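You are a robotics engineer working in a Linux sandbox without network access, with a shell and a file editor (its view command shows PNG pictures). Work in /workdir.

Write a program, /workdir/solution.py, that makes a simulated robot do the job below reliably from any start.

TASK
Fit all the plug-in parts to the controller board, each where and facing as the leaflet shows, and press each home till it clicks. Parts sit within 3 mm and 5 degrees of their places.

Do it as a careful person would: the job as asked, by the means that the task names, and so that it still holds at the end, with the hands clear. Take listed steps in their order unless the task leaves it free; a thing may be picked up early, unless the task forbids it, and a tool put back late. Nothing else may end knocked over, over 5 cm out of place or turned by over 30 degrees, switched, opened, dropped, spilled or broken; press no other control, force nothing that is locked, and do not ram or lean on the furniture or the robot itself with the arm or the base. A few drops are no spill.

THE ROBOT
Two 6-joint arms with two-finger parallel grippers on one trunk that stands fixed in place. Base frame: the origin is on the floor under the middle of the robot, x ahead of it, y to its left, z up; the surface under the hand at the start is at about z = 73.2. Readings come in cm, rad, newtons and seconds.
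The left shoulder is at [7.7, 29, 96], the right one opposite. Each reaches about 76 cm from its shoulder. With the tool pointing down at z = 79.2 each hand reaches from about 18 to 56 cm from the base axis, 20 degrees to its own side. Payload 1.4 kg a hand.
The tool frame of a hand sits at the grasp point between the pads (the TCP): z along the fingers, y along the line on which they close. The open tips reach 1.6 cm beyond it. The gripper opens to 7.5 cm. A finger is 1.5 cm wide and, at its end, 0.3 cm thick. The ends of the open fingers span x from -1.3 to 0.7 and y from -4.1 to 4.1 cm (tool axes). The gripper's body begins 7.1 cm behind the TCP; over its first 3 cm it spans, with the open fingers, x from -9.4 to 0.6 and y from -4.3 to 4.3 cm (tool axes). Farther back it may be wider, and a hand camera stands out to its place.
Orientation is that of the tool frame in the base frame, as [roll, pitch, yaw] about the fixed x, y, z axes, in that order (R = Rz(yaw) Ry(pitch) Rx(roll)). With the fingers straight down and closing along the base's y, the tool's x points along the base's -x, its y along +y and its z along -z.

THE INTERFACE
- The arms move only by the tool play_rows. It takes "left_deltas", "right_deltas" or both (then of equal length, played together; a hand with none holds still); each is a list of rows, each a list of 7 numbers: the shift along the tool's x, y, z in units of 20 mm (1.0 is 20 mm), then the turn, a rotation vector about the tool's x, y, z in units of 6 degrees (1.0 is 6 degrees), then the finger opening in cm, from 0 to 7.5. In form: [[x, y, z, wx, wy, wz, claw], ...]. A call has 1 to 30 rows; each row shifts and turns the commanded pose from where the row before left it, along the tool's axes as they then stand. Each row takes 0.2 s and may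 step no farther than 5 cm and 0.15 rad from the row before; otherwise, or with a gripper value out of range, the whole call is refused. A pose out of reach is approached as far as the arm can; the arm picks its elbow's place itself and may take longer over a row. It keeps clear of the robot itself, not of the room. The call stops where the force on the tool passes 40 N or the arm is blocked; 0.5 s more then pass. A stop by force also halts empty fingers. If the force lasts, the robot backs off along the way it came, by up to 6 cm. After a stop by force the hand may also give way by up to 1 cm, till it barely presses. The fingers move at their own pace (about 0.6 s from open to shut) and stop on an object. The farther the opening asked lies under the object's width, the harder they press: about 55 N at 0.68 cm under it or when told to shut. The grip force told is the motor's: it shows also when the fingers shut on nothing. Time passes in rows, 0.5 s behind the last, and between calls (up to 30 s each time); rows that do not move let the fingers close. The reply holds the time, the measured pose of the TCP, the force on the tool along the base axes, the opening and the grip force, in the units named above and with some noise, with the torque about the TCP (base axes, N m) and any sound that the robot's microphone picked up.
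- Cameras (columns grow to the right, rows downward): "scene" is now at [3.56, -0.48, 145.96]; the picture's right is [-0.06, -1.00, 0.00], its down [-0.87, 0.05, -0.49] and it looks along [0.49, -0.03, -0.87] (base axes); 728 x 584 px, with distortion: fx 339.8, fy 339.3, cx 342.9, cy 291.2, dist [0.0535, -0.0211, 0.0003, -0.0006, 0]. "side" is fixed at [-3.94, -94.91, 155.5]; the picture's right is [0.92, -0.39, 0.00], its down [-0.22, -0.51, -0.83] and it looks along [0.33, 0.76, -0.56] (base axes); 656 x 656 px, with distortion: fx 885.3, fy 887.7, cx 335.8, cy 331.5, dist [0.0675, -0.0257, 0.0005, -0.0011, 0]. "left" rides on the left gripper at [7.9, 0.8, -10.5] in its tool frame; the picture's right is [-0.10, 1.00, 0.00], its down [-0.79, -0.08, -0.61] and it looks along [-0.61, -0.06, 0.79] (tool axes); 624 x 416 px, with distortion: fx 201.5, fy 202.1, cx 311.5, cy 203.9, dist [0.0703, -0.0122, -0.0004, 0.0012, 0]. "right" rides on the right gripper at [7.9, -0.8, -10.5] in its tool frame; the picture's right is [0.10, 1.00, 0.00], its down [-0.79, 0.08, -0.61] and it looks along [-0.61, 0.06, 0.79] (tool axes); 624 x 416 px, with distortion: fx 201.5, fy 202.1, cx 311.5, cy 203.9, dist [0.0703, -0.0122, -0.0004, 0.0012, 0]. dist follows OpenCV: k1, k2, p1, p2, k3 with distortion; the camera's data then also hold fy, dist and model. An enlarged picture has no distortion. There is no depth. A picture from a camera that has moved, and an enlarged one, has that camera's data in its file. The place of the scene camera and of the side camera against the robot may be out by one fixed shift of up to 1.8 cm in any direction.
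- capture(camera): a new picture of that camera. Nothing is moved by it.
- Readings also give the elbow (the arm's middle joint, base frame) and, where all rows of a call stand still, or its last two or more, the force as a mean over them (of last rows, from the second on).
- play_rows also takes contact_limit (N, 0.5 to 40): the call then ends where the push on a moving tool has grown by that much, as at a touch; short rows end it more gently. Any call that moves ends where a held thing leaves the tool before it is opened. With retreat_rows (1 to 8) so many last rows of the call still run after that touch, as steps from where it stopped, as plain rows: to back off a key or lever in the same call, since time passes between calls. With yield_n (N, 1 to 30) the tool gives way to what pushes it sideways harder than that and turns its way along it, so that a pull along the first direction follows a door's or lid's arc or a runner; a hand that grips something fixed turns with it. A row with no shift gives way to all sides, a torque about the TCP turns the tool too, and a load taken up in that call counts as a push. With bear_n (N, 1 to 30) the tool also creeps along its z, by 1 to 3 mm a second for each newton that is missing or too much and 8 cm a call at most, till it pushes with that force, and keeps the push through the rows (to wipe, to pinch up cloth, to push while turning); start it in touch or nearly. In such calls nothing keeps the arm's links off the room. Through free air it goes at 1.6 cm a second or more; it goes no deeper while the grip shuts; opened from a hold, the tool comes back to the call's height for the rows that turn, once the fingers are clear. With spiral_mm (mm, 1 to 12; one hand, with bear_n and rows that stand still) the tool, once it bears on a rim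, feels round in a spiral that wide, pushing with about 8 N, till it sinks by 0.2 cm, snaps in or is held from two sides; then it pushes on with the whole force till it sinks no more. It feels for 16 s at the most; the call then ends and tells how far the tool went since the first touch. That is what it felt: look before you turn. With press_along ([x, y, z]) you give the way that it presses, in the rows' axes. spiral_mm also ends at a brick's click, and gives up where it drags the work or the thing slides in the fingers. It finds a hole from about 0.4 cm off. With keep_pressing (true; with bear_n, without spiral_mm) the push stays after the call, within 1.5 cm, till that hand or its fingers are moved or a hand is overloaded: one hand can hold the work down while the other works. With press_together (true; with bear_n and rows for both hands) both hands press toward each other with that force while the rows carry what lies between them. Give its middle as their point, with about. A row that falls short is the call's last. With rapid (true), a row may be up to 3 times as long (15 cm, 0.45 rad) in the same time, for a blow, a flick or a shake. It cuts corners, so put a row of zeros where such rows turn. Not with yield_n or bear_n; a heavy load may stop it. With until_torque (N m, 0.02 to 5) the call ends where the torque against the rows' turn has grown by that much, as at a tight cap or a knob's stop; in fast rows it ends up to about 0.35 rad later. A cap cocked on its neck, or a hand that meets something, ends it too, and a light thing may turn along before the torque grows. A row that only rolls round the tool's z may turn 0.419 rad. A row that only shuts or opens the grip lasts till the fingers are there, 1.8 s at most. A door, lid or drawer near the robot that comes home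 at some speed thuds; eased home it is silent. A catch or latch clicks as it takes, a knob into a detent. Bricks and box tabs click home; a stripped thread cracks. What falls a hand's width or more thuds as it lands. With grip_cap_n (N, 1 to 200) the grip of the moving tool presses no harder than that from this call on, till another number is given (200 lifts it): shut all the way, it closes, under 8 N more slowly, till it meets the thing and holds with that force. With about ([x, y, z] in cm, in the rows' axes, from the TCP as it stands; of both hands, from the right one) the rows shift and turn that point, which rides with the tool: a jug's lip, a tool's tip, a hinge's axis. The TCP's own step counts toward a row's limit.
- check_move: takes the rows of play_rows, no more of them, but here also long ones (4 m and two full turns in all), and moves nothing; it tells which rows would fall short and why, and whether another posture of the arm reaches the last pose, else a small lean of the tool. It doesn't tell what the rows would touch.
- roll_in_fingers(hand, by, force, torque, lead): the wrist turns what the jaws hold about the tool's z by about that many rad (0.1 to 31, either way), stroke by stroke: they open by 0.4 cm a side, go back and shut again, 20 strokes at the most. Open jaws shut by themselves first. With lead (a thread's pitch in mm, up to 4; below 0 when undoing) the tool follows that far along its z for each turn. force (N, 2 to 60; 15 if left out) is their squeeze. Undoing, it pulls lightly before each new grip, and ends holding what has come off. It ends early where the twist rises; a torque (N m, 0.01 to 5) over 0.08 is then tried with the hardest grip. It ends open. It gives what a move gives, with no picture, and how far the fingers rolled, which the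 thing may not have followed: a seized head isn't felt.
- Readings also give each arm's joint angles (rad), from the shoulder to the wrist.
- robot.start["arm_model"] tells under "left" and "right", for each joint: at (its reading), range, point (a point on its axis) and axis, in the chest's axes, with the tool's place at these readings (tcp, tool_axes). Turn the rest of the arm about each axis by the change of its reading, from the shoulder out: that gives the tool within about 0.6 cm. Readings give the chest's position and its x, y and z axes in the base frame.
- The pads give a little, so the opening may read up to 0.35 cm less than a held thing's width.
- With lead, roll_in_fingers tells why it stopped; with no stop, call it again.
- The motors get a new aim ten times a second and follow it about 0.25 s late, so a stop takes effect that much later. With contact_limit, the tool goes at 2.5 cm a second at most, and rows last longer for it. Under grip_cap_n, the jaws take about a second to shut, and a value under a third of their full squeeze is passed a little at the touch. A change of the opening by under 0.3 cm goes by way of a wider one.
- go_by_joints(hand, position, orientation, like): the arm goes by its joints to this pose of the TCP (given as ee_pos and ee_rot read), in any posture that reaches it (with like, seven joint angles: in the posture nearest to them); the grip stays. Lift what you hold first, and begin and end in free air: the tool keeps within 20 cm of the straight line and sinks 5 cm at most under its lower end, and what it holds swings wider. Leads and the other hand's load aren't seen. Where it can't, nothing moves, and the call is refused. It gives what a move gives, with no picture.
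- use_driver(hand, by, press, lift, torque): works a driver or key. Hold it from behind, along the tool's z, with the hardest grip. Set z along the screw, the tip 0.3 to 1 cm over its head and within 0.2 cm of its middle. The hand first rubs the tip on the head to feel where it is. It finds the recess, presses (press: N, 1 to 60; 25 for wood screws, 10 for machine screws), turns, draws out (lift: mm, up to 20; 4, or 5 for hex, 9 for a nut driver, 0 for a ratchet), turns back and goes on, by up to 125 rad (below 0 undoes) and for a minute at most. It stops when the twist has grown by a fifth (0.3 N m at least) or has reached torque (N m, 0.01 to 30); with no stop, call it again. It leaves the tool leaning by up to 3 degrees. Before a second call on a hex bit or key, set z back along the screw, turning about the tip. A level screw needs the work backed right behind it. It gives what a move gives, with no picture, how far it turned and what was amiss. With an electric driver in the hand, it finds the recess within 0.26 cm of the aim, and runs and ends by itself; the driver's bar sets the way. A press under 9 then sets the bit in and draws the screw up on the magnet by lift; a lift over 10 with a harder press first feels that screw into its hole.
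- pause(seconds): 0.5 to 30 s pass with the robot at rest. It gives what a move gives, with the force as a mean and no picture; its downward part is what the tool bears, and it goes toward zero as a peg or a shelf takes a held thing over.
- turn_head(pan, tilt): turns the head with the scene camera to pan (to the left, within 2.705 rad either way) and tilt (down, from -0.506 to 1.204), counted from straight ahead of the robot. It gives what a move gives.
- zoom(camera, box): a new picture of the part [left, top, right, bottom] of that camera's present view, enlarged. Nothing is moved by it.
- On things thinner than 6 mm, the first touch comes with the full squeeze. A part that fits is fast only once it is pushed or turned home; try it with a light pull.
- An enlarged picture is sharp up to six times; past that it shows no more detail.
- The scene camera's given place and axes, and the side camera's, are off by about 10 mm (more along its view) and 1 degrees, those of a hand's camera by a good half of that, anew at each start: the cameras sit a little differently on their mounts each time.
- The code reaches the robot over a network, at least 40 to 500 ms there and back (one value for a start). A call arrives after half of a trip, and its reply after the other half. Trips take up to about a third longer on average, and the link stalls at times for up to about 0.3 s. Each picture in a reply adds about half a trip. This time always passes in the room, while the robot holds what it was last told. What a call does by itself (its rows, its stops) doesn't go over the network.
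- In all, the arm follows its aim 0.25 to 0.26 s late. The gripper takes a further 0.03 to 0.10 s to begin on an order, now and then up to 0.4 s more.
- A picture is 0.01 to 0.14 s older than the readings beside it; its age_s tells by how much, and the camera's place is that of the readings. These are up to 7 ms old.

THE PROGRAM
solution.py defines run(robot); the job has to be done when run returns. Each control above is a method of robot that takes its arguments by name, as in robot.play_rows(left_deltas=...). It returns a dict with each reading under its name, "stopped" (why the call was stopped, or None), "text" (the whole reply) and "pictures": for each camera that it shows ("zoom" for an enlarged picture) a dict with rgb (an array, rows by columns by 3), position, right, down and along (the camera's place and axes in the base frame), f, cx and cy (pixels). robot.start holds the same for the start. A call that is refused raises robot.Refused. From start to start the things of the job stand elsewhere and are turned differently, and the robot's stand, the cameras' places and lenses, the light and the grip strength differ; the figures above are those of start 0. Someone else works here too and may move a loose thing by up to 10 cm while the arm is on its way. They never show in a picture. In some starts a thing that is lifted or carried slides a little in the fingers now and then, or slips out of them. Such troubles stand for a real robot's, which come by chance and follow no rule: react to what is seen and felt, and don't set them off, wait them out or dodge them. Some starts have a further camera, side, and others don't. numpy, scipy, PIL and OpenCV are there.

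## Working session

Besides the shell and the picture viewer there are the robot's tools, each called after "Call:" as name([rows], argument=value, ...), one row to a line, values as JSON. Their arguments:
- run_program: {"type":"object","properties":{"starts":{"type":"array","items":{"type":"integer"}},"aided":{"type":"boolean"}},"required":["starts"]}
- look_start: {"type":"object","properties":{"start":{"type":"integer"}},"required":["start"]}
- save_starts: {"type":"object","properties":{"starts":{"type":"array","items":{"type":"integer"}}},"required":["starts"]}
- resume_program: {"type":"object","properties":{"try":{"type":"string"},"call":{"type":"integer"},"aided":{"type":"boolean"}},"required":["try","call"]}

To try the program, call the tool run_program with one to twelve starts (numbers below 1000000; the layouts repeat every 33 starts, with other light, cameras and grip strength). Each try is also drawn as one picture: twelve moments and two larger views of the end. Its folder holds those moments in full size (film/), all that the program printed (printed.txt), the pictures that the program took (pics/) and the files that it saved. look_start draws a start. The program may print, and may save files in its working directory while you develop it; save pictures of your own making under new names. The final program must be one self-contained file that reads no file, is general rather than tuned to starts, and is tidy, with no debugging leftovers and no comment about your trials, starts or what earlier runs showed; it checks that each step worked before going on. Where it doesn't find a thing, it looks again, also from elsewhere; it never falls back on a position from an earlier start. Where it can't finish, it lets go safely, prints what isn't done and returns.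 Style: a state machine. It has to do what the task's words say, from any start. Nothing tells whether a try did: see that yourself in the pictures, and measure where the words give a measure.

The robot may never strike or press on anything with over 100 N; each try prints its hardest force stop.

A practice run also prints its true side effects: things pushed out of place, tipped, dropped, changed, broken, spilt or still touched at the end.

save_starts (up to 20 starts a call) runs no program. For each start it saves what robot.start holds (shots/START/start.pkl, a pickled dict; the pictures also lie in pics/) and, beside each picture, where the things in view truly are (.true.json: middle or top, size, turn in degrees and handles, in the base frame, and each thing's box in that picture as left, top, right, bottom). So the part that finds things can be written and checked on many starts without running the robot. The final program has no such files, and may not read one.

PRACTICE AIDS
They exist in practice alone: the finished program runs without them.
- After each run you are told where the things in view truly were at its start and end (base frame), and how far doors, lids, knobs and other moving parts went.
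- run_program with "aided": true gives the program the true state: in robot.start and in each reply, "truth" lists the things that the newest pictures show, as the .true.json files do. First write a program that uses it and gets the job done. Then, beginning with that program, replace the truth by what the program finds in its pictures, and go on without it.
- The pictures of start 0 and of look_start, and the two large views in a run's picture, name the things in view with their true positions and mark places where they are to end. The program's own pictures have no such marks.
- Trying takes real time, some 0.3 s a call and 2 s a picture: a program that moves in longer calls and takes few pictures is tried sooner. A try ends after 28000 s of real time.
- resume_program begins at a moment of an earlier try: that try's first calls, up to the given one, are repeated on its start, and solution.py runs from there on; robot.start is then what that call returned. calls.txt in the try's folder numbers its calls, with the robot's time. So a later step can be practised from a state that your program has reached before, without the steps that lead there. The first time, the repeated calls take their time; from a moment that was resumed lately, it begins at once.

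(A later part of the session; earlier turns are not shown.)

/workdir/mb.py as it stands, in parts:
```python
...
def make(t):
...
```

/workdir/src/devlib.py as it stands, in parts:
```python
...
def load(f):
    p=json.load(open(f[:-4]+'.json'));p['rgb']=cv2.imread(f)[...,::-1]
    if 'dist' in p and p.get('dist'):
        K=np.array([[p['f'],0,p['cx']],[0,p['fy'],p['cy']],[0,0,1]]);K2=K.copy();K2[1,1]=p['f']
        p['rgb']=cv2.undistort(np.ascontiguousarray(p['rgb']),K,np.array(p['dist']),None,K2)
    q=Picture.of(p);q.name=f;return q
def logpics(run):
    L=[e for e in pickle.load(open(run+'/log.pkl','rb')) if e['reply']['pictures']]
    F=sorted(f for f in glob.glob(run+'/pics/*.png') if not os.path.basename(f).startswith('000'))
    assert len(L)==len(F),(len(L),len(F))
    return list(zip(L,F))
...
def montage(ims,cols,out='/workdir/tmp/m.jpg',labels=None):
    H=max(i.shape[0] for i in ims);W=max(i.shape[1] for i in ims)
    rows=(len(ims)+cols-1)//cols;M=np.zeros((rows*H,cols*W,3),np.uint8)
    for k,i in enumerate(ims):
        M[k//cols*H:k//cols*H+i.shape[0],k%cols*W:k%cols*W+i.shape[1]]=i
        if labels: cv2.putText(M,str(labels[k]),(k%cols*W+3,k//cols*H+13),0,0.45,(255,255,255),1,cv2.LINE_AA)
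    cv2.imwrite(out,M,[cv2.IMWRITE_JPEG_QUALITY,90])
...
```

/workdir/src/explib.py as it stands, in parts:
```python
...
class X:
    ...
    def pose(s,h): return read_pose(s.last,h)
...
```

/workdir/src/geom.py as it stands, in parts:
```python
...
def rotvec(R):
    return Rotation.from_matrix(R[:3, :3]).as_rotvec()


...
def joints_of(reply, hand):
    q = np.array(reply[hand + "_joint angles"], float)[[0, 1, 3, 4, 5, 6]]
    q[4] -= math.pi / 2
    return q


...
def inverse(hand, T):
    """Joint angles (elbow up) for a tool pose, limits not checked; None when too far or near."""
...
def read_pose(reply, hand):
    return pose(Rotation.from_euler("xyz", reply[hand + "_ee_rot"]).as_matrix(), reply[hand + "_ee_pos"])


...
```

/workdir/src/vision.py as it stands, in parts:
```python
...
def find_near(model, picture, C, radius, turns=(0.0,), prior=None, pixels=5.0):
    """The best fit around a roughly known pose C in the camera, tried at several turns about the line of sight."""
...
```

```bash
cd /workdir; cat src/devlib.py src/explib.py solution.py mb2.py mp.py
```

```text
from vision import *
import json,glob,pickle,os
np.set_printoptions(precision=3,suppress=True,linewidth=170)
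def load(f):
    p=json.load(open(f[:-4]+'.json'));p['rgb']=cv2.imread(f)[...,::-1]
    if 'dist' in p and p.get('dist'):
        K=np.array([[p['f'],0,p['cx']],[0,p['fy'],p['cy']],[0,0,1]]);K2=K.copy();K2[1,1]=p['f']
        p['rgb']=cv2.undistort(np.ascontiguousarray(p['rgb']),K,np.array(p['dist']),None,K2)
    q=Picture.of(p);q.name=f;return q
def logpics(run):
    L=[e for e in pickle.load(open(run+'/log.pkl','rb')) if e['reply']['pictures']]
    F=sorted(f for f in glob.glob(run+'/pics/*.png') if not os.path.basename(f).startswith('000'))
    assert len(L)==len(F),(len(L),len(F))
    return list(zip(L,F))
def overlay(items,pic,scale=2,crop=True,pad=15,size=None):
    pts=[]
    for m,C in items:
        e=Edges(m,pic,C,2.5);pts.append(pic.project(apply(C,e.P)))
    uv=np.vstack(pts)
    if crop and len(uv):
        lo=np.maximum(uv.min(0)-pad,0).astype(int);hi=np.minimum(uv.max(0)+pad,pic.size).astype(int)
    else: lo=np.zeros(2,int);hi=pic.size
    if size: scale=size/max(hi-lo)
    im=cv2.resize(pic.rgb[lo[1]:hi[1],lo[0]:hi[0],::-1],None,fx=scale,fy=scale,interpolation=cv2.INTER_CUBIC)
    im=(255*(im/255.)**0.8).astype(np.uint8)
    for k,p in enumerate(pts):
        for q in ((p-lo+.5)*scale-.5): cv2.circle(im,(int(q[0]*16),int(q[1]*16)),10,[(0,255,255),(255,0,255),(255,255,0),(0,0,255)][k%4],-1,cv2.LINE_AA,4)
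    return im
def montage(ims,cols,out='/workdir/tmp/m.jpg',labels=None):
    H=max(i.shape[0] for i in ims);W=max(i.shape[1] for i in ims)
    rows=(len(ims)+cols-1)//cols;M=np.zeros((rows*H,cols*W,3),np.uint8)
    for k,i in enumerate(ims):
        M[k//cols*H:k//cols*H+i.shape[0],k%cols*W:k%cols*W+i.shape[1]]=i
        if labels: cv2.putText(M,str(labels[k]),(k%cols*W+3,k//cols*H+13),0,0.45,(255,255,255),1,cv2.LINE_AA)
    cv2.imwrite(out,M,[cv2.IMWRITE_JPEG_QUALITY,90])
def param_fit(make,th,sig,pics,Cs,reaches=(4,3,2,2,2,2),pixels=3.):
    """joint fit of model parameters and poses"""
    names=[k for k in th if sig.get(k,sig['*'])>0];th=dict(th);th0=dict(th);Cs=list(Cs);n=len(names)
    for reach in reaches:
        m=make(th);ms=[make({**th,k:th[k]+1e-3}) for k in names]
        data=[]
        for p,C in zip(pics,Cs):
            e=Edges(m,p,C,pixels);data.append((e,e.search(p,C,reach),np.array([(mm.points(e.box,e.place)-e.P)/1e-3 for mm in ms])))
        d=np.zeros(n)
        for it in range(3):
            N=n+6*len(pics);H=np.zeros((N,N));b=np.zeros(N);rs=[]
            for i,(p,(e,(found,normal,clear),dP)) in enumerate(zip(pics,data)):
                C=Cs[i];miss,J=edge_system(p,apply(C,e.P+np.tensordot(d,dP,1)),found,normal,apply(C,m.centre))
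                Jt=np.einsum('kc,nkc->kn',J[:,3:]@C[:3,:3],dP);JJ=np.hstack([Jt,J]);w=e.weight*clear/(1+(miss/max(.7,reach*.35))**2)**2
                ix=np.r_[np.arange(n),n+6*i+np.arange(6)];H[np.ix_(ix,ix)]+=JJ.T@(JJ*w[:,None]);b[ix]+=JJ.T@(miss*w);rs.append(np.sqrt(np.sum(w*miss**2)/w.sum()))
            for j,k in enumerate(names):
                s=sig.get(k,sig['*']);H[j,j]+=1/s**2;b[j]+=(th0[k]-th[k]-d[j])/s**2
            H[np.arange(n,N),np.arange(n,N)]+=1
            x=np.linalg.solve(H,b);d+=x[:n]
            for i in range(len(pics)): Cs[i]=shifted(turned(Cs[i],x[n+6*i:n+6*i+3],apply(Cs[i],m.centre)),x[n+6*i+3:n+6*i+6])
        for j,k in enumerate(names): th[k]+=d[j]
    sd=np.sqrt(np.diag(np.linalg.inv(H)))[:n]
    print(' '.join('%s=%.3f(%d)'%(k,th[k],1000*s) for k,s in zip(names,sd)));print('rms',np.array(rs).round(2))
    return th,Cs
from geom import *
import pickle,time
np.set_printoptions(precision=2,suppress=True,linewidth=160)
CAM={'left':(np.array([7.9,.76,-10.5]),unit([-.609,-.06,.791])),'right':(np.array([7.9,-.76,-10.5]),unit([-.609,.06,.791]))}
class X:
    def __init__(s,robot):
        s.r=robot;s.log=[];s.cmd={h:read_pose(robot.start,h) for h in SIDE};s.last=robot.start;s.claw={h:7.5 for h in SIDE};s.n=0;s.pics={}
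    def call(s,name,tag='',**k):
        r=getattr(s.r,name)(**k);s.n+=1
        if 'left_ee_pos' in r: s.last=r
        s.pics.update(r.get('pictures',{}))
        e={a:b for a,b in r.items() if a!='pictures'};e['pictures']={c:{a:b for a,b in p.items() if a!='rgb'} for c,p in r.get('pictures',{}).items()}
        s.log.append(dict(n=s.n,name=name,tag=tag,args=k,reply=e,cmd={h:s.cmd[h].copy() for h in SIDE},last={a:b for a,b in s.last.items() if a not in('pictures','text')}))
        return r
    def save(s): pickle.dump(s.log,open('log.pkl','wb'))
    def go(s,h,T):
        s.cmd[h]=T.copy()
        return s.call('go_by_joints',hand=h,position=[float(v) for v in T[:3,3]],orientation=[float(v) for v in Rotation.from_matrix(T[:3,:3]).as_euler('xyz')])
    def park(s,h): return s.go(h,forward(h,[-0.8,-0.1,1.75,1.25,0,0]))
    def move(s,h,T,step=2.,claw=None,hold=0,**k):
        A=s.cmd[h]
        if claw is not None: s.claw[h]=claw
        n=max(1,int(np.ceil(max(np.linalg.norm(T[:3,3]-A[:3,3])/step,angle_between(A,T)/0.12))))
        rows=[];P=A
        for i in range(1,n+1):
            Q=blend(A,T,i/n);D=inv(P)@Q;P=Q
            rows.append([float(v) for v in (*(D[:3,3]/2),*(rotvec(D)/np.radians(6)),s.claw[h])])
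        rows+=[[0,0,0,0,0,0,s.claw[h]]]*hold
        s.cmd[h]=T.copy()
        while rows:
            r=s.call('play_rows',**{h+'_deltas':rows[:30]},**k);rows=rows[30:]
        return r
    def pose(s,h): return read_pose(s.last,h)
    def zoom_px(s,cam,u,v,z,tag=''):
        W,H=(728,584) if cam=='scene' else (656,656) if cam=='side' else (624,416)
        w,h=W/z,H/z
        u=min(max(u,w/2),W-w/2);v=min(max(v,h/2),H-h/2)
        return s.call('zoom',tag=tag,camera=cam,box=[int(u-w/2),int(v-h/2),int(u+w/2),int(v+h/2)])
    def zoom_at(s,cam,p,z,tag=''):
        c=s.pics[cam]
        d=np.array(p)-c['position']; zz=d@c['along']
        return s.zoom_px(cam,c['cx']+c['f']*(d@c['right'])/zz, c['cy']+c['f']*(d@c['down'])/zz,z,tag)
def down(yaw=0,lean=0,side=0): return rz(np.radians(yaw))@ry(np.pi-np.radians(lean))@rx(np.radians(side))
def view(h,P,R,d):
    c,a=CAM[h]
    return pose(R,np.array(P)-R@(c+a*d))
import sys;sys.path.insert(0,'/workdir/src')
from explib import *
def run(robot):
    x=X(robot);rng=np.random.default_rng(1)
    x.park('left');x.park('right')
    x.call('turn_head',pan=0,tilt=1.05);x.call('capture',camera='scene')
    h='left'
    cam=np.array([3.56,-.48,146.])
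    P=np.array([36,2,98.]);los=unit(P-cam);z=unit(np.cross(los,[1,0,0])*-1);z=z*np.sign(-z[1]);z=unit(np.array([.35,-1,.2]));z=unit(z-los*(z@los))
    for y in (los,-los,np.cross(z,los),-np.cross(z,los)):
        T=pose(tool_frame(z,y),P);print(inverse(h,T))
        if joint_margin(inverse(h,T))<0: continue
        x.go(h,T);x.move(h,T,hold=3,claw=7.5);x.zoom_at('scene',P-z*9,2.2,'grip');x.zoom_at('scene',P-z*2.5,4.5,'finger')
        x.move(h,T,hold=3,claw=0);x.zoom_at('scene',P-z*2.5,4.5,'shut');x.move(h,T,hold=3,claw=7.5)
    T=pose(down(0),[33,22,86]);x.go(h,T)
    for c in (7.5,5,3,1.5,0):
        x.move(h,T,hold=3,claw=c);x.zoom_px(h,312,225,3.5,'own')
    x.move(h,T,hold=3,claw=7.5)
    x.park(h)
    B=np.array([47.5,-.6,75.5])
    h='right';s=-1;k=0
    while k<26:
        T=view(h,B+rng.uniform(-2,2,3)*[1,1,0],down(rng.uniform(-70,120),rng.uniform(-25,35),rng.uniform(-25,25)),rng.uniform(23,30))
        q=inverse(h,T)
        if joint_margin(q)<0.1 or T[2,3]<81 or abs(q[5])>1.7: continue
        try:x.go(h,T)
        except robot.Refused: continue
        x.move(h,T,hold=4);x.zoom_px(h,312,190,2.6,'board');k+=1
    T=view(h,B,down(10,10,0),25);x.go(h,T);q=inverse(h,T)
    for j in range(6):
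        for d in (.06,.1,.03,-.06,-.1,-.03) if j>2 else (.04,.06,-.04,-.06):
            if j in (1,2): d=d-.02
            qq=q.copy();qq[j]+=d;x.move(h,forward(h,qq),hold=3);x.zoom_px(h,312,190,2.6,'step')
    x.park(h)
    x.save()
from mb import *
th,F,Cs=pickle.load(open('tmp/board.pkl','rb'));m=make(th)
pics=[load(f) for f in F];B=pose(rz(-np.pi/2),[48.28,-.4,74.3]);Cs=[]
for p in pics:
    r=find_near(m,p,inv(p.T)@B,70,(-.1,-.05,0,.05,.1));Cs.append(r.T);print(p.name[-12:],round(r.support,2),r.count,(p.T@r.T)[:3,3],np.degrees(rotvec(p.T@r.T@inv(B))))
th,Cs=param_fit(make,th,{'*':.1,'dp':0},pics,Cs)
th,Cs=param_fit(make,th,{'*':.1,'dp':0},pics,Cs)
pickle.dump((th,F,Cs),open('tmp/board2.pkl','wb'))
from mb import *
def driver(t,c='blue'):
    g=type('g',(),t)
    B=[box(0,0,g.W,g.L,g.z2,g.z3,c),(-g.W/2,g.rx,-g.L/2,g.L/2,g.z3,g.z4,'red'),(g.hx0,g.hx1,g.hy0,g.hy1,g.z3,g.zb,c)]
    for s,m in((-1,'red'),(1,'black')):
        B.append(box(s*.635,0,.25,g.L,g.z1,g.z2,m))
        for i in range(8): B.append(box(s*.635,(i-3.5)*.254,.064,.064,0,g.z1,'gold',.4))
    for i in range(5):
        x=g.hx0+g.ft/2+i*(g.hx1-g.hx0-g.ft)/4;B.append((x-g.ft/2,x+g.ft/2,g.hy0,g.hy1,g.zb,g.H,c))
    return Model(B)
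def relay(t):
    g=type('g',(),t)
    B=[box(0,0,g.W,g.L,g.z1,g.H,'yellow'),box(0,g.sy,g.sw,g.sd,g.H-.1,g.H+.004,'black')]
    for s in(-1,1):B.append(box(s*g.bx,g.by,.08,g.bw,0,g.z1,'gold',.5))
    B.append(box(0,-g.by2,g.bw2,.08,0,g.z1,'gold',.5))
    return Model(B)
def plug(t,n,c):
    g=type('g',(),t)
    B=[box(0,0,n*.508+g.dw,g.L,g.z1,g.H,c),box(0,g.ty,n*.508+g.dt,g.td,0,g.z1,c)]
    for i in range(n):
        x=(i-(n-1)/2)*.508
        B.append(box(x,g.sy,g.sw,g.sd,g.H-.1,g.H+.004,'black'))
        B.append(box(x,-g.L/2,.3,.04,g.sz-.15,g.sz+.15,'silver',.1))
    return Model(B)
def fuse(t,c='red'):
    g=type('g',(),t)
    B=[box(0,0,g.W,g.T,g.z1,g.z2,c),box(0,0,g.W2,g.T2,g.z2,g.H,c)]
    for s in(-1,1):B.append(box(s*g.bx,0,g.bw,.065,0,g.z1,'silver'))
    return Model(B)
def cpu(t):
    g=type('g',(),t)
    B=[box(0,0,g.L,g.W,g.z2,g.z3,'blue'),(g.sx0,g.sx1,-g.sw/2,g.sw/2,g.z3,g.H,'silver'),(g.ax0,g.ax1,-g.aw/2,g.aw/2,g.z3,g.az,'white')]
    for s in(-1,1):
        B.append(box(0,s*.889,g.hl,.25,g.z1,g.z2,'black'))
        for i in range(19): B.append(box((i-9)*.254,s*.889,.064,.064,0,g.z1,'gold',.3))
    return Model(B)
def card(t):
    g=type('g',(),t)
    return Model([box(0,0,g.W,g.T,0,g.H,'black'),(-g.lw/2,g.lw/2,-g.T/2-.004,0,g.l0,g.l1,'white')])
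def bridge(t):
    g=type('g',(),t)
    B=[box(0,0,g.L,g.W,g.z2,g.z3,'orange')]
    for s in(-1,1):
        B+=[box(s*g.lx,g.ly,g.lw,g.ld,g.z1,g.z2,'orange'),box(s*7,g.ly,.5,.5,0,g.z1,'orange',.3),box(s*g.fx,g.fy,g.fw,g.fw,g.z3,g.H,'black'),box(s*g.fx,g.fy,1.2,1.2,g.z3,g.H+.004,'white',0)]
    return Model(B)
J={'driver':(driver,dict(W=1.52,L=2.03,z1=.6,z2=.85,z3=1.01,z4=1.17,rx=-.45,hx0=-.42,hx1=.62,hy0=-.65,hy1=.65,zb=1.25,ft=.1,H=2.3),(36.1,13.1,73.2),-87,{'L':0}),
'relay':(relay,dict(W=1.56,L=2.26,z1=.8,H=3.4,sy=.75,sw=1.2,sd=.45,bx=.4,by=.5,bw=.5,by2=.7,bw2=.5),(34.2,1.8,73.2),76,{'H':0}),
'green':(lambda t:plug(t,4,'green'),dict(dw=.1,L=1.5,z1=.85,H=2.1,ty=.1,dt=-.1,td=.6,sy=.3,sw=.34,sd=.5,sz=1.6),(37.1,-22.4,73.2),-21,{'L':0}),
'grey':(lambda t:plug(t,2,'grey'),dict(dw=.1,L=1.5,z1=.85,H=2.1,ty=.1,dt=-.1,td=.6,sy=.3,sw=.34,sd=.5,sz=1.6),(29.4,-14.1,73.2),-58,{'L':0}),
'fuse':(fuse,dict(W=1.8,T=.42,z1=.68,z2=1.72,H=1.9,W2=1.9,T2=.52,bx=.46,bw=.52),(38.2,-14.7,73.4),-4,{'W2':0}),
'cpu':(cpu,dict(L=5.1,W=2.1,z1=.6,z2=.85,z3=1.01,H=1.8,sx0=-2.1,sx1=.8,sw=1.6,ax0=1.1,ax1=2.4,aw=1.6,az=1.3,hl=4.85),(40.1,-1.6,74.3),-126,{'L':0}),
'card':(card,dict(W=2.4,T=.21,H=3.2,lw=2,l0=1.2,l1=2.95),(54.8,28,73.4),-90,{'W':0,'H':0}),
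'bridge':(bridge,dict(L=15.4,W=4.4,z1=.9,z2=2.8,z3=3.1,H=4.1,lx=7,ly=0,lw=1.2,ld=2.2,fx=2.5,fy=0,fw=4),(54.1,-26,73.8),-90,{'L':0})}
if __name__=='__main__':
  LP=logpics('runs/008_start0');out=[];lab=[]
  for name in sys.argv[1:]:
    mk,th,p0,yaw,fix=J[name];m=mk(th)
    T=pose(rz(np.radians(yaw)),p0)
    pics=[load(f) for e,f in LP if e['tag']==name and '166_' not in f];Cs=[]
    if name=='fuse':
        best=[]
        for y in range(0,360,90):
            R=rz(np.radians(yaw+y))@rx(np.radians(90));T=pose(R,p0-R@m.centre);best.append((sum(find_near(m,p,inv(p.T)@T,110).support for p in pics[:3]),y,T))
        T=max(best,key=lambda b:b[0])[2]
    for k in range(2):
        m=mk(th);Cs=[];ss=[]
        for p in pics:
            r=find_near(m,p,inv(p.T)@T,110,(-.08,0,.08),information(.06,[5,5,.5]));Cs.append(r.T);ss.append(r.support)
        print(name,np.round(ss,2))
        th,Cs=param_fit(mk,th,{'*':.1,**fix},pics,Cs,(5,4,3,2,2,2))
    m=mk(th);out+=[overlay([(m,C)],p,size=260) for p,C in list(zip(pics,Cs))[:6]];out+=[out[-1]*0]*(-len(out)%6)
  montage(out,6)
```

```bash
cd /workdir; cat mb.py mh.py; python3 -c "
import sys;sys.path.insert(0,'src')
from devlib import *
LP=logpics('runs/009_start0')
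print([(e['tag'],f[-13:]) for e,f in LP][:12], len(LP))
ims=[cv2.imread(f) for e,f in LP if e['tag']=='own']
montage(ims,3)
"
```

```text
import sys;sys.path.insert(0,'/workdir/src')
from devlib import *
def box(x,y,w,d,z0,z1,m,wt=1.): return (x-w/2,x+w/2,y-d/2,y+d/2,z0,z1,m,wt)
def socket(x,y,w,d,h,iw,idp,m,wt=1.):
    return [(x-w/2,x+w/2,y-d/2,y-idp/2,0,h,m,wt),(x-w/2,x+w/2,y+idp/2,y+d/2,0,h,m,wt),(x-w/2,x-iw/2,y-idp/2,y+idp/2,0,h,m,wt),(x+iw/2,x+w/2,y-idp/2,y+idp/2,0,h,m,wt)]
def make(t):
    g=type('g',(),t)
    B=[box(0,0,g.W,g.D,-.16,0,'pcb'),box(0,g.py,g.PW,g.PD,-g.pz-.4,-g.pz,'steel',.3)]
    for s in(-1,1): B.append(box(s*g.postx,g.dy,g.postw,g.postw,0,g.posth,'white'))
    for i in range(4):
        x=(i-1.5)*g.dp
        for s,m in((-1,'red'),(1,'blue' if i<3 else 'purple')): B+=socket(x+s*g.dr,g.dy,g.dw,g.dl,g.dh,g.diw,g.dil,m)
    for s in(-1,1): B+=socket(g.cx,g.cy+s*g.cr,g.cl,g.cw,g.ch,g.cil,g.ciw,'white')
    B.append(box(g.hx,g.hy,g.hw,g.hd,0,g.hh,'white'))
    for s in(-1,1): B.append(box(g.hx+s*g.hsx,g.hy+g.hsy,g.hsw,g.hsl,0,g.hh+.003,'grey',.3))
    B.append(box(g.hx,g.hy-g.hsy2,g.hsl2,g.hsw,0,g.hh+.003,'grey',.3))
    B+=socket(g.kx,g.ky,g.kl,g.kw,g.kh,g.kil,g.kiw,'white')
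    for x,w,m in((g.x4,g.w4,'green'),(g.x3,g.w3,'orange'),(g.x2,g.w2,'grey')): B+=socket(x,g.ty,w,g.td,g.th,w-2*g.twall,g.td-2*g.twall,m)
    for x in(g.f1,g.f2):
        B+=socket(x,g.fy,g.fl,g.fw,g.fh,g.fil,g.fiw,'white');B.append(box(x,g.fy,g.fmid,g.fiw,0,g.fh,'white'))
    return Model(B)
th=dict(W=18,D=12.4,py=-.4,PW=20.8,PD=14.8,pz=.7,postx=7,dy=3.7,postw=1.4,posth=1,dp=3,dr=.635,dw=.52,dl=2.2,dh=.85,diw=.2,dil=1.9,cx=-4.95,cy=-.43,cr=.89,cl=5.1,cw=.55,ch=.85,cil=4.8,ciw=.2,
 hx=.85,hy=-.2,hw=1.68,hd=2.34,hh=.9,hsx=.37,hsy=.55,hsw=.2,hsl=.62,hsy2=.62,hsl2=.62,kx=5.83,ky=-.2,kl=2.8,kw=.7,kh=1,kil=2.5,kiw=.35,x4=-6.5,w4=2.35,x3=-3.3,w3=1.85,x2=-.45,w2=1.35,ty=-4.47,td=.95,th=.9,twall=.14,f1=3.05,f2=6.45,fy=-4.5,fl=1.88,fw=.56,fh=.8,fil=1.55,fiw=.2,fmid=.3)
if __name__=='__main__':
    B=pose(rz(-np.pi/2),[48.28,-.4,74.3]);m=make(th)
    F=[f for e,f in logpics('runs/007_start0') if e['tag']=='board']+['runs/004_start0/pics/009_zoom.png']
    pics=[load(f) for f in F];Cs=[]
    import time
    for p in pics:
        t0=time.time();C=inv(p.T)@B
        C=best_shift(m,p,C,70);r=fit(m,[(p,np.eye(4))],C,(16,12,8,5,3,2,2));Cs.append(r.T);print(p.name[-12:],round(r.support,2),r.count,(p.T@r.T)[:3,3],np.degrees(rotvec(p.T@r.T@inv(B))),'%.1f'%(time.time()-t0))
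    th,Cs=param_fit(make,th,{'*':.1,'W':0},pics,Cs)
    pickle.dump((th,F,Cs),open('tmp/board.pkl','wb'));m=make(th)
    montage([overlay([(m,Cs[i])],pics[i],1.2,False) for i in (1,4,8,11)],2)
from mp import *
th,F,Cs=pickle.load(open('tmp/board2.pkl','rb'));pics=[load(f) for f in F]
views=[(p,inv(C)) for p,C in zip(pics,Cs)]
W=inv(pose(rz(-np.pi/2),[47.5,-.6,74.76]))
D=dict(W=1.515,L=2.03,z1=.61,z2=.86,z3=1.015,z4=1.15,rx=-.425,hx0=-.4,hx1=.7,hy0=-.69,hy1=.69,zb=1.34,ft=.114,H=2.32)
R=dict(W=1.505,L=2.226,z1=.92,H=3.4,sy=.735,sw=1.35,sd=.543,bx=.407,by=.59,bw=.467,by2=.63,bw2=.5)
P=dict(dw=.09,L=1.5,z1=.8,H=2.08,ty=.14,dt=-.06,td=.617,sy=.337,sw=.35,sd=.528,sz=1.6)
for name,m,c,R0 in(('relay',relay(R),(34.2,1.8,74.9),rz(np.radians(76))),('drv on board',driver(D),(49.2,-4.5,75.4),rz(np.radians(-175))),('purple on board',driver(D,'purple'),(44.2,5,75.3),rz(np.radians(64))),
   ('drv table',driver(D),(59.4,1.1,74.3),rz(np.radians(-116))),('cpu',cpu(J['cpu'][1]),(40.1,-1.6,75.2),rz(np.radians(-126))),('orange',plug(P,3,'orange'),(59.2,-3.9,74.2),rz(np.radians(-90))@ry(np.pi))):
    T=W@pose(R0,c-R0@m.centre);rays=[];V=[]
    for p,cam in views:
        C=inv(cam)@T
        if not p.inside(p.project(apply(C,m.centre)),15): continue
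        r=find_near(m,p,C,30,(0,),information(.03,[5,5,.3]))
        if r.support>.5: rays.append((cam[:3,3],cam[:3,:3]@unit(apply(r.T,m.centre))));V.append((p,cam))
    if len(V)<2: print(name,'few');continue
    A=sum(np.eye(3)-np.outer(d,d) for o,d in rays);b=sum((np.eye(3)-np.outer(d,d))@o for o,d in rays);x=np.linalg.solve(A,b)
    T=shifted(T,x-apply(T,m.centre));r=fit(m,V,T,(5,3,2,2,2))
    print(name,len(V),round(r.support,2),'centre in board',apply(r.T,m.centre),'truth',c,'foot',r.T[:3,3],np.degrees(rotvec(r.T@inv(T))))
[('', '004_scene.png'), ('own', '/007_zoom.png'), ('own', '/009_zoom.png'), ('own', '/012_zoom.png'), ('own', '/014_zoom.png'), ('own', '/016_zoom.png'), ('board', '/022_zoom.png'), ('board', '/026_zoom.png'), ('board', '/029_zoom.png'), ('board', '/033_zoom.png'), ('board', '/036_zoom.png'), ('board', '/040_zoom.png')] 62
```

View /workdir/tmp/m.jpg

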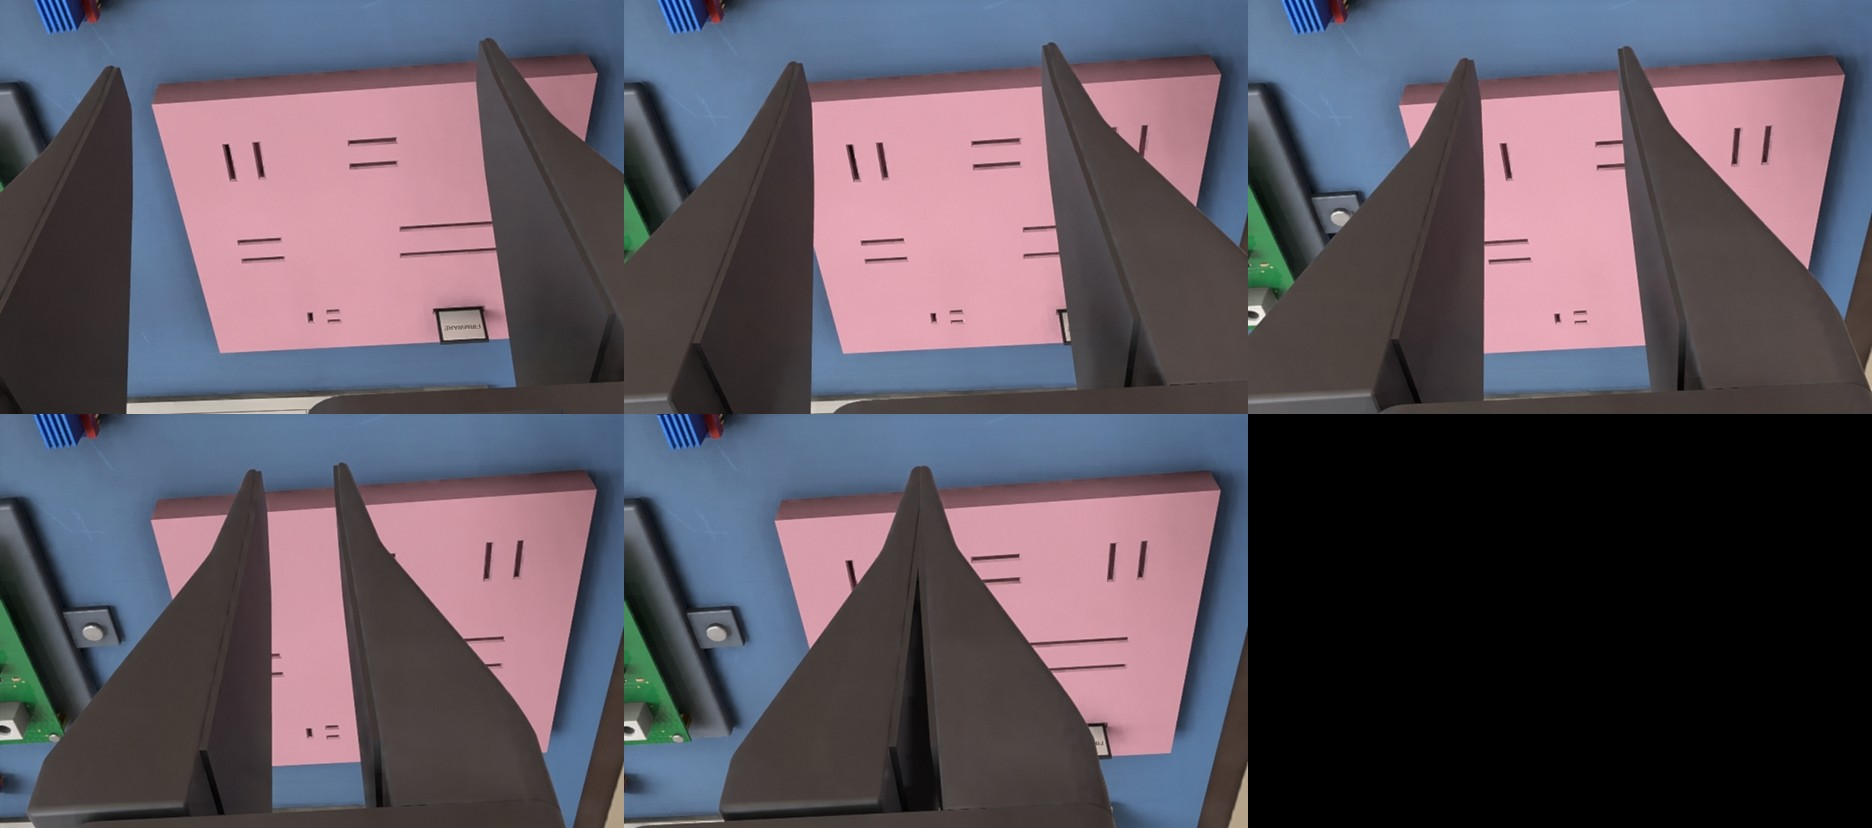

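View /workdir/start0/pics/000_side.png

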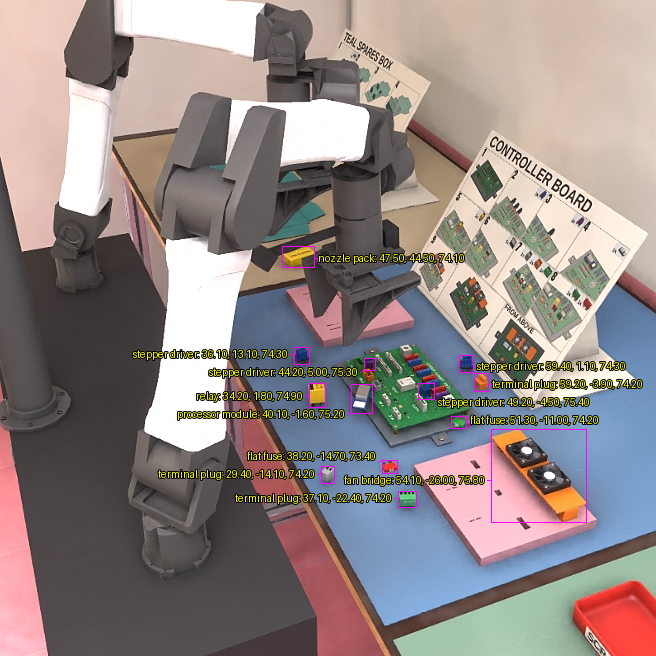

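```bash
cd /workdir; cat > k1.py <<'E'
from mb import *
th,F,Cs=pickle.load(open('tmp/board2.pkl','rb'));m=make(th)
B=pose(rz(-np.pi/2),[47.5,-.6,75.26])
LP=[(e,f) for e,f in logpics('runs/009_start0') if e['tag'] in('board','step')]
out=[]
for e,f in LP:
    p=load(f)
    C=inv(p.T)@B
    r=find_near(m,p,C,90,(-.15,-.1,-.05,0,.05,.1,.15))
    r=fit(m,[(p,np.eye(4))],r.T,(3,2,2,1.5),pixels=3)
    q=joints_of(e['last'],'right');qc=inverse('right',e['cmd']['right'])
    out.append((e['tag'],q,qc,p.T,r.T,r.support,r.information,read_pose(e['last'],'right'),e['last']['right_force']))
    print(e['tag'],f[-12:-9],round(r.support,2),r.count,(p.T@r.T)[:3,3],np.degrees(rotvec(p.T@r.T@inv(B))).round(1))
pickle.dump(out,open('tmp/k1.pkl','wb'))
E
time python3 k1.py
```

```text
board 022 0.77 2511 [47.378 -0.857 75.167] [ 0.5  3.1 -5.6]
board 026 0.65 3696 [46.957 -0.705 75.327] [ 0.8  3.8 -5.2]
board 029 0.69 3573 [48.048 -1.681 74.72 ] [ 1.7  1.6 -5.7]
board 033 0.6 2692 [47.967 -1.438 74.667] [ 2.   4.4 -4.8]
board 036 0.74 2653 [47.393 -1.926 74.551] [ 1.6  3.1 -5.1]
board 040 0.64 2557 [47.81  -2.002 74.378] [ 2.1  3.8 -4.9]
board 043 0.59 2387 [48.13  -2.143 74.257] [ 2.8  2.6 -4.6]
board 047 0.69 2824 [47.082 -2.27  74.493] [ 1.4  3.  -5.5]
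board 050 0.59 2486 [47.759 -1.844 74.466] [ 2.1  2.7 -4.9]
board 054 0.7 2621 [47.152 -1.009 74.527] [ 1.7  2.5 -5.1]
board 057 0.53 3352 [48.044 -1.556 74.549] [ 3.   4.2 -4.2]
board 061 0.66 2570 [47.464 -2.325 74.332] [ 1.8  2.6 -5.2]
board 064 0.79 3174 [47.202 -1.096 74.606] [ 1.3  2.8 -5.4]
board 068 0.61 3337 [47.628 -2.026 74.673] [ 1.3  4.2 -5.1]
board 071 0.64 2605 [47.178 -0.549 75.577] [ 1.2  4.1 -4.8]
board 075 0.69 3417 [47.617 -1.142 74.845] [ 1.5  3.3 -5.4]
board 079 0.73 2687 [47.443 -1.747 74.741] [ 1.4  4.4 -4.9]
board 082 0.72 2690 [47.931 -1.051 75.056] [ 1.3  3.9 -5.2]
board 086 0.7 3586 [47.347 -1.469 74.744] [ 1.9  3.9 -4.5]
board 089 0.3 3428 [46.916 -1.794 75.201] [ 5.5  0.4 -3.8]
board 093 0.66 2733 [47.909 -1.425 74.739] [ 1.6  3.7 -5.2]
board 096 0.77 3627 [47.559 -1.513 74.671] [ 1.1  2.2 -5.6]
board 100 0.71 2811 [47.912 -0.807 75.183] [ 0.6  3.5 -5.4]
board 103 0.66 2562 [47.674 -2.509 74.602] [ 0.9  2.3 -5.9]
board 107 0.76 2516 [47.676 -0.739 75.136] [ 1.   2.9 -5.4]
board 110 0.75 2359 [47.261 -1.15  74.483] [ 1.6  1.4 -5.2]
step 114 0.63 3632 [47.715 -1.524 74.554] [ 2.1  2.6 -5.2]
step 116 0.65 3609 [47.64  -1.572 74.503] [ 2.   2.6 -5.2]
step 118 0.62 3628 [48.147 -1.668 74.728] [ 2.1  2.4 -5.5]
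step 120 0.61 3595 [48.229 -1.618 74.746] [ 2.1  2.4 -5.5]
step 123 0.64 3628 [47.858 -1.485 74.612] [ 2.   2.5 -5.1]
step 125 0.64 3628 [47.85  -1.49  74.589] [ 2.   2.5 -5.1]
step 127 0.75 3547 [47.719 -1.257 74.664] [ 2.2  2.6 -5. ]
step 129 0.77 3519 [47.708 -1.204 74.683] [ 2.3  2.6 -5. ]
step 132 0.74 3565 [47.728 -1.327 74.539] [ 2.   2.7 -5. ]
step 134 0.69 3616 [47.728 -1.424 74.52 ] [ 2.   2.7 -5. ]
step 136 0.79 3411 [47.599 -1.129 74.588] [ 2.2  2.7 -4.9]
step 138 0.8 3375 [47.595 -1.057 74.623] [ 2.3  2.8 -4.9]
step 141 0.73 2540 [47.738 -1.433 74.506] [ 1.9  2.7 -5. ]
step 143 0.69 2579 [47.774 -1.579 74.508] [ 1.7  2.5 -5.2]
step 145 0.71 2555 [47.79  -1.442 74.535] [ 1.9  2.6 -5.1]
step 147 0.75 3466 [47.676 -1.206 74.592] [ 2.2  2.7 -4.9]
step 149 0.78 3351 [47.618 -1.09  74.609] [ 2.4  2.8 -4.7]
step 152 0.75 3451 [47.656 -1.229 74.585] [ 2.2  2.8 -4.8]
step 154 0.75 3512 [47.823 -1.379 74.622] [ 2.   2.4 -5. ]
step 156 0.73 3469 [47.913 -1.315 74.625] [ 2.1  2.3 -4.9]
step 158 0.73 3521 [47.729 -1.278 74.6  ] [ 2.2  2.6 -4.9]
step 160 0.72 3562 [47.578 -1.332 74.522] [ 2.  3. -5.]
step 163 0.73 3603 [47.473 -1.36  74.491] [ 1.9  3.1 -5. ]
step 165 0.72 3573 [47.67  -1.484 74.533] [ 1.7  2.7 -5. ]
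step 167 0.71 3589 [47.751 -1.491 74.562] [ 1.8  2.7 -5.1]
step 169 0.71 3580 [47.746 -1.49  74.547] [ 1.9  2.6 -5. ]
step 171 0.71 3583 [47.752 -1.492 74.57 ] [ 1.8  2.6 -4.9]
step 174 0.74 3549 [47.719 -1.426 74.526] [ 1.7  2.6 -4.9]
step 176 0.74 3557 [47.699 -1.386 74.54 ] [ 1.7  2.6 -4.9]
step 178 0.73 3549 [47.687 -1.389 74.553] [ 1.8  2.7 -5. ]
real	1m18.073s
user	1m17.048s
sys	0m1.192s
```

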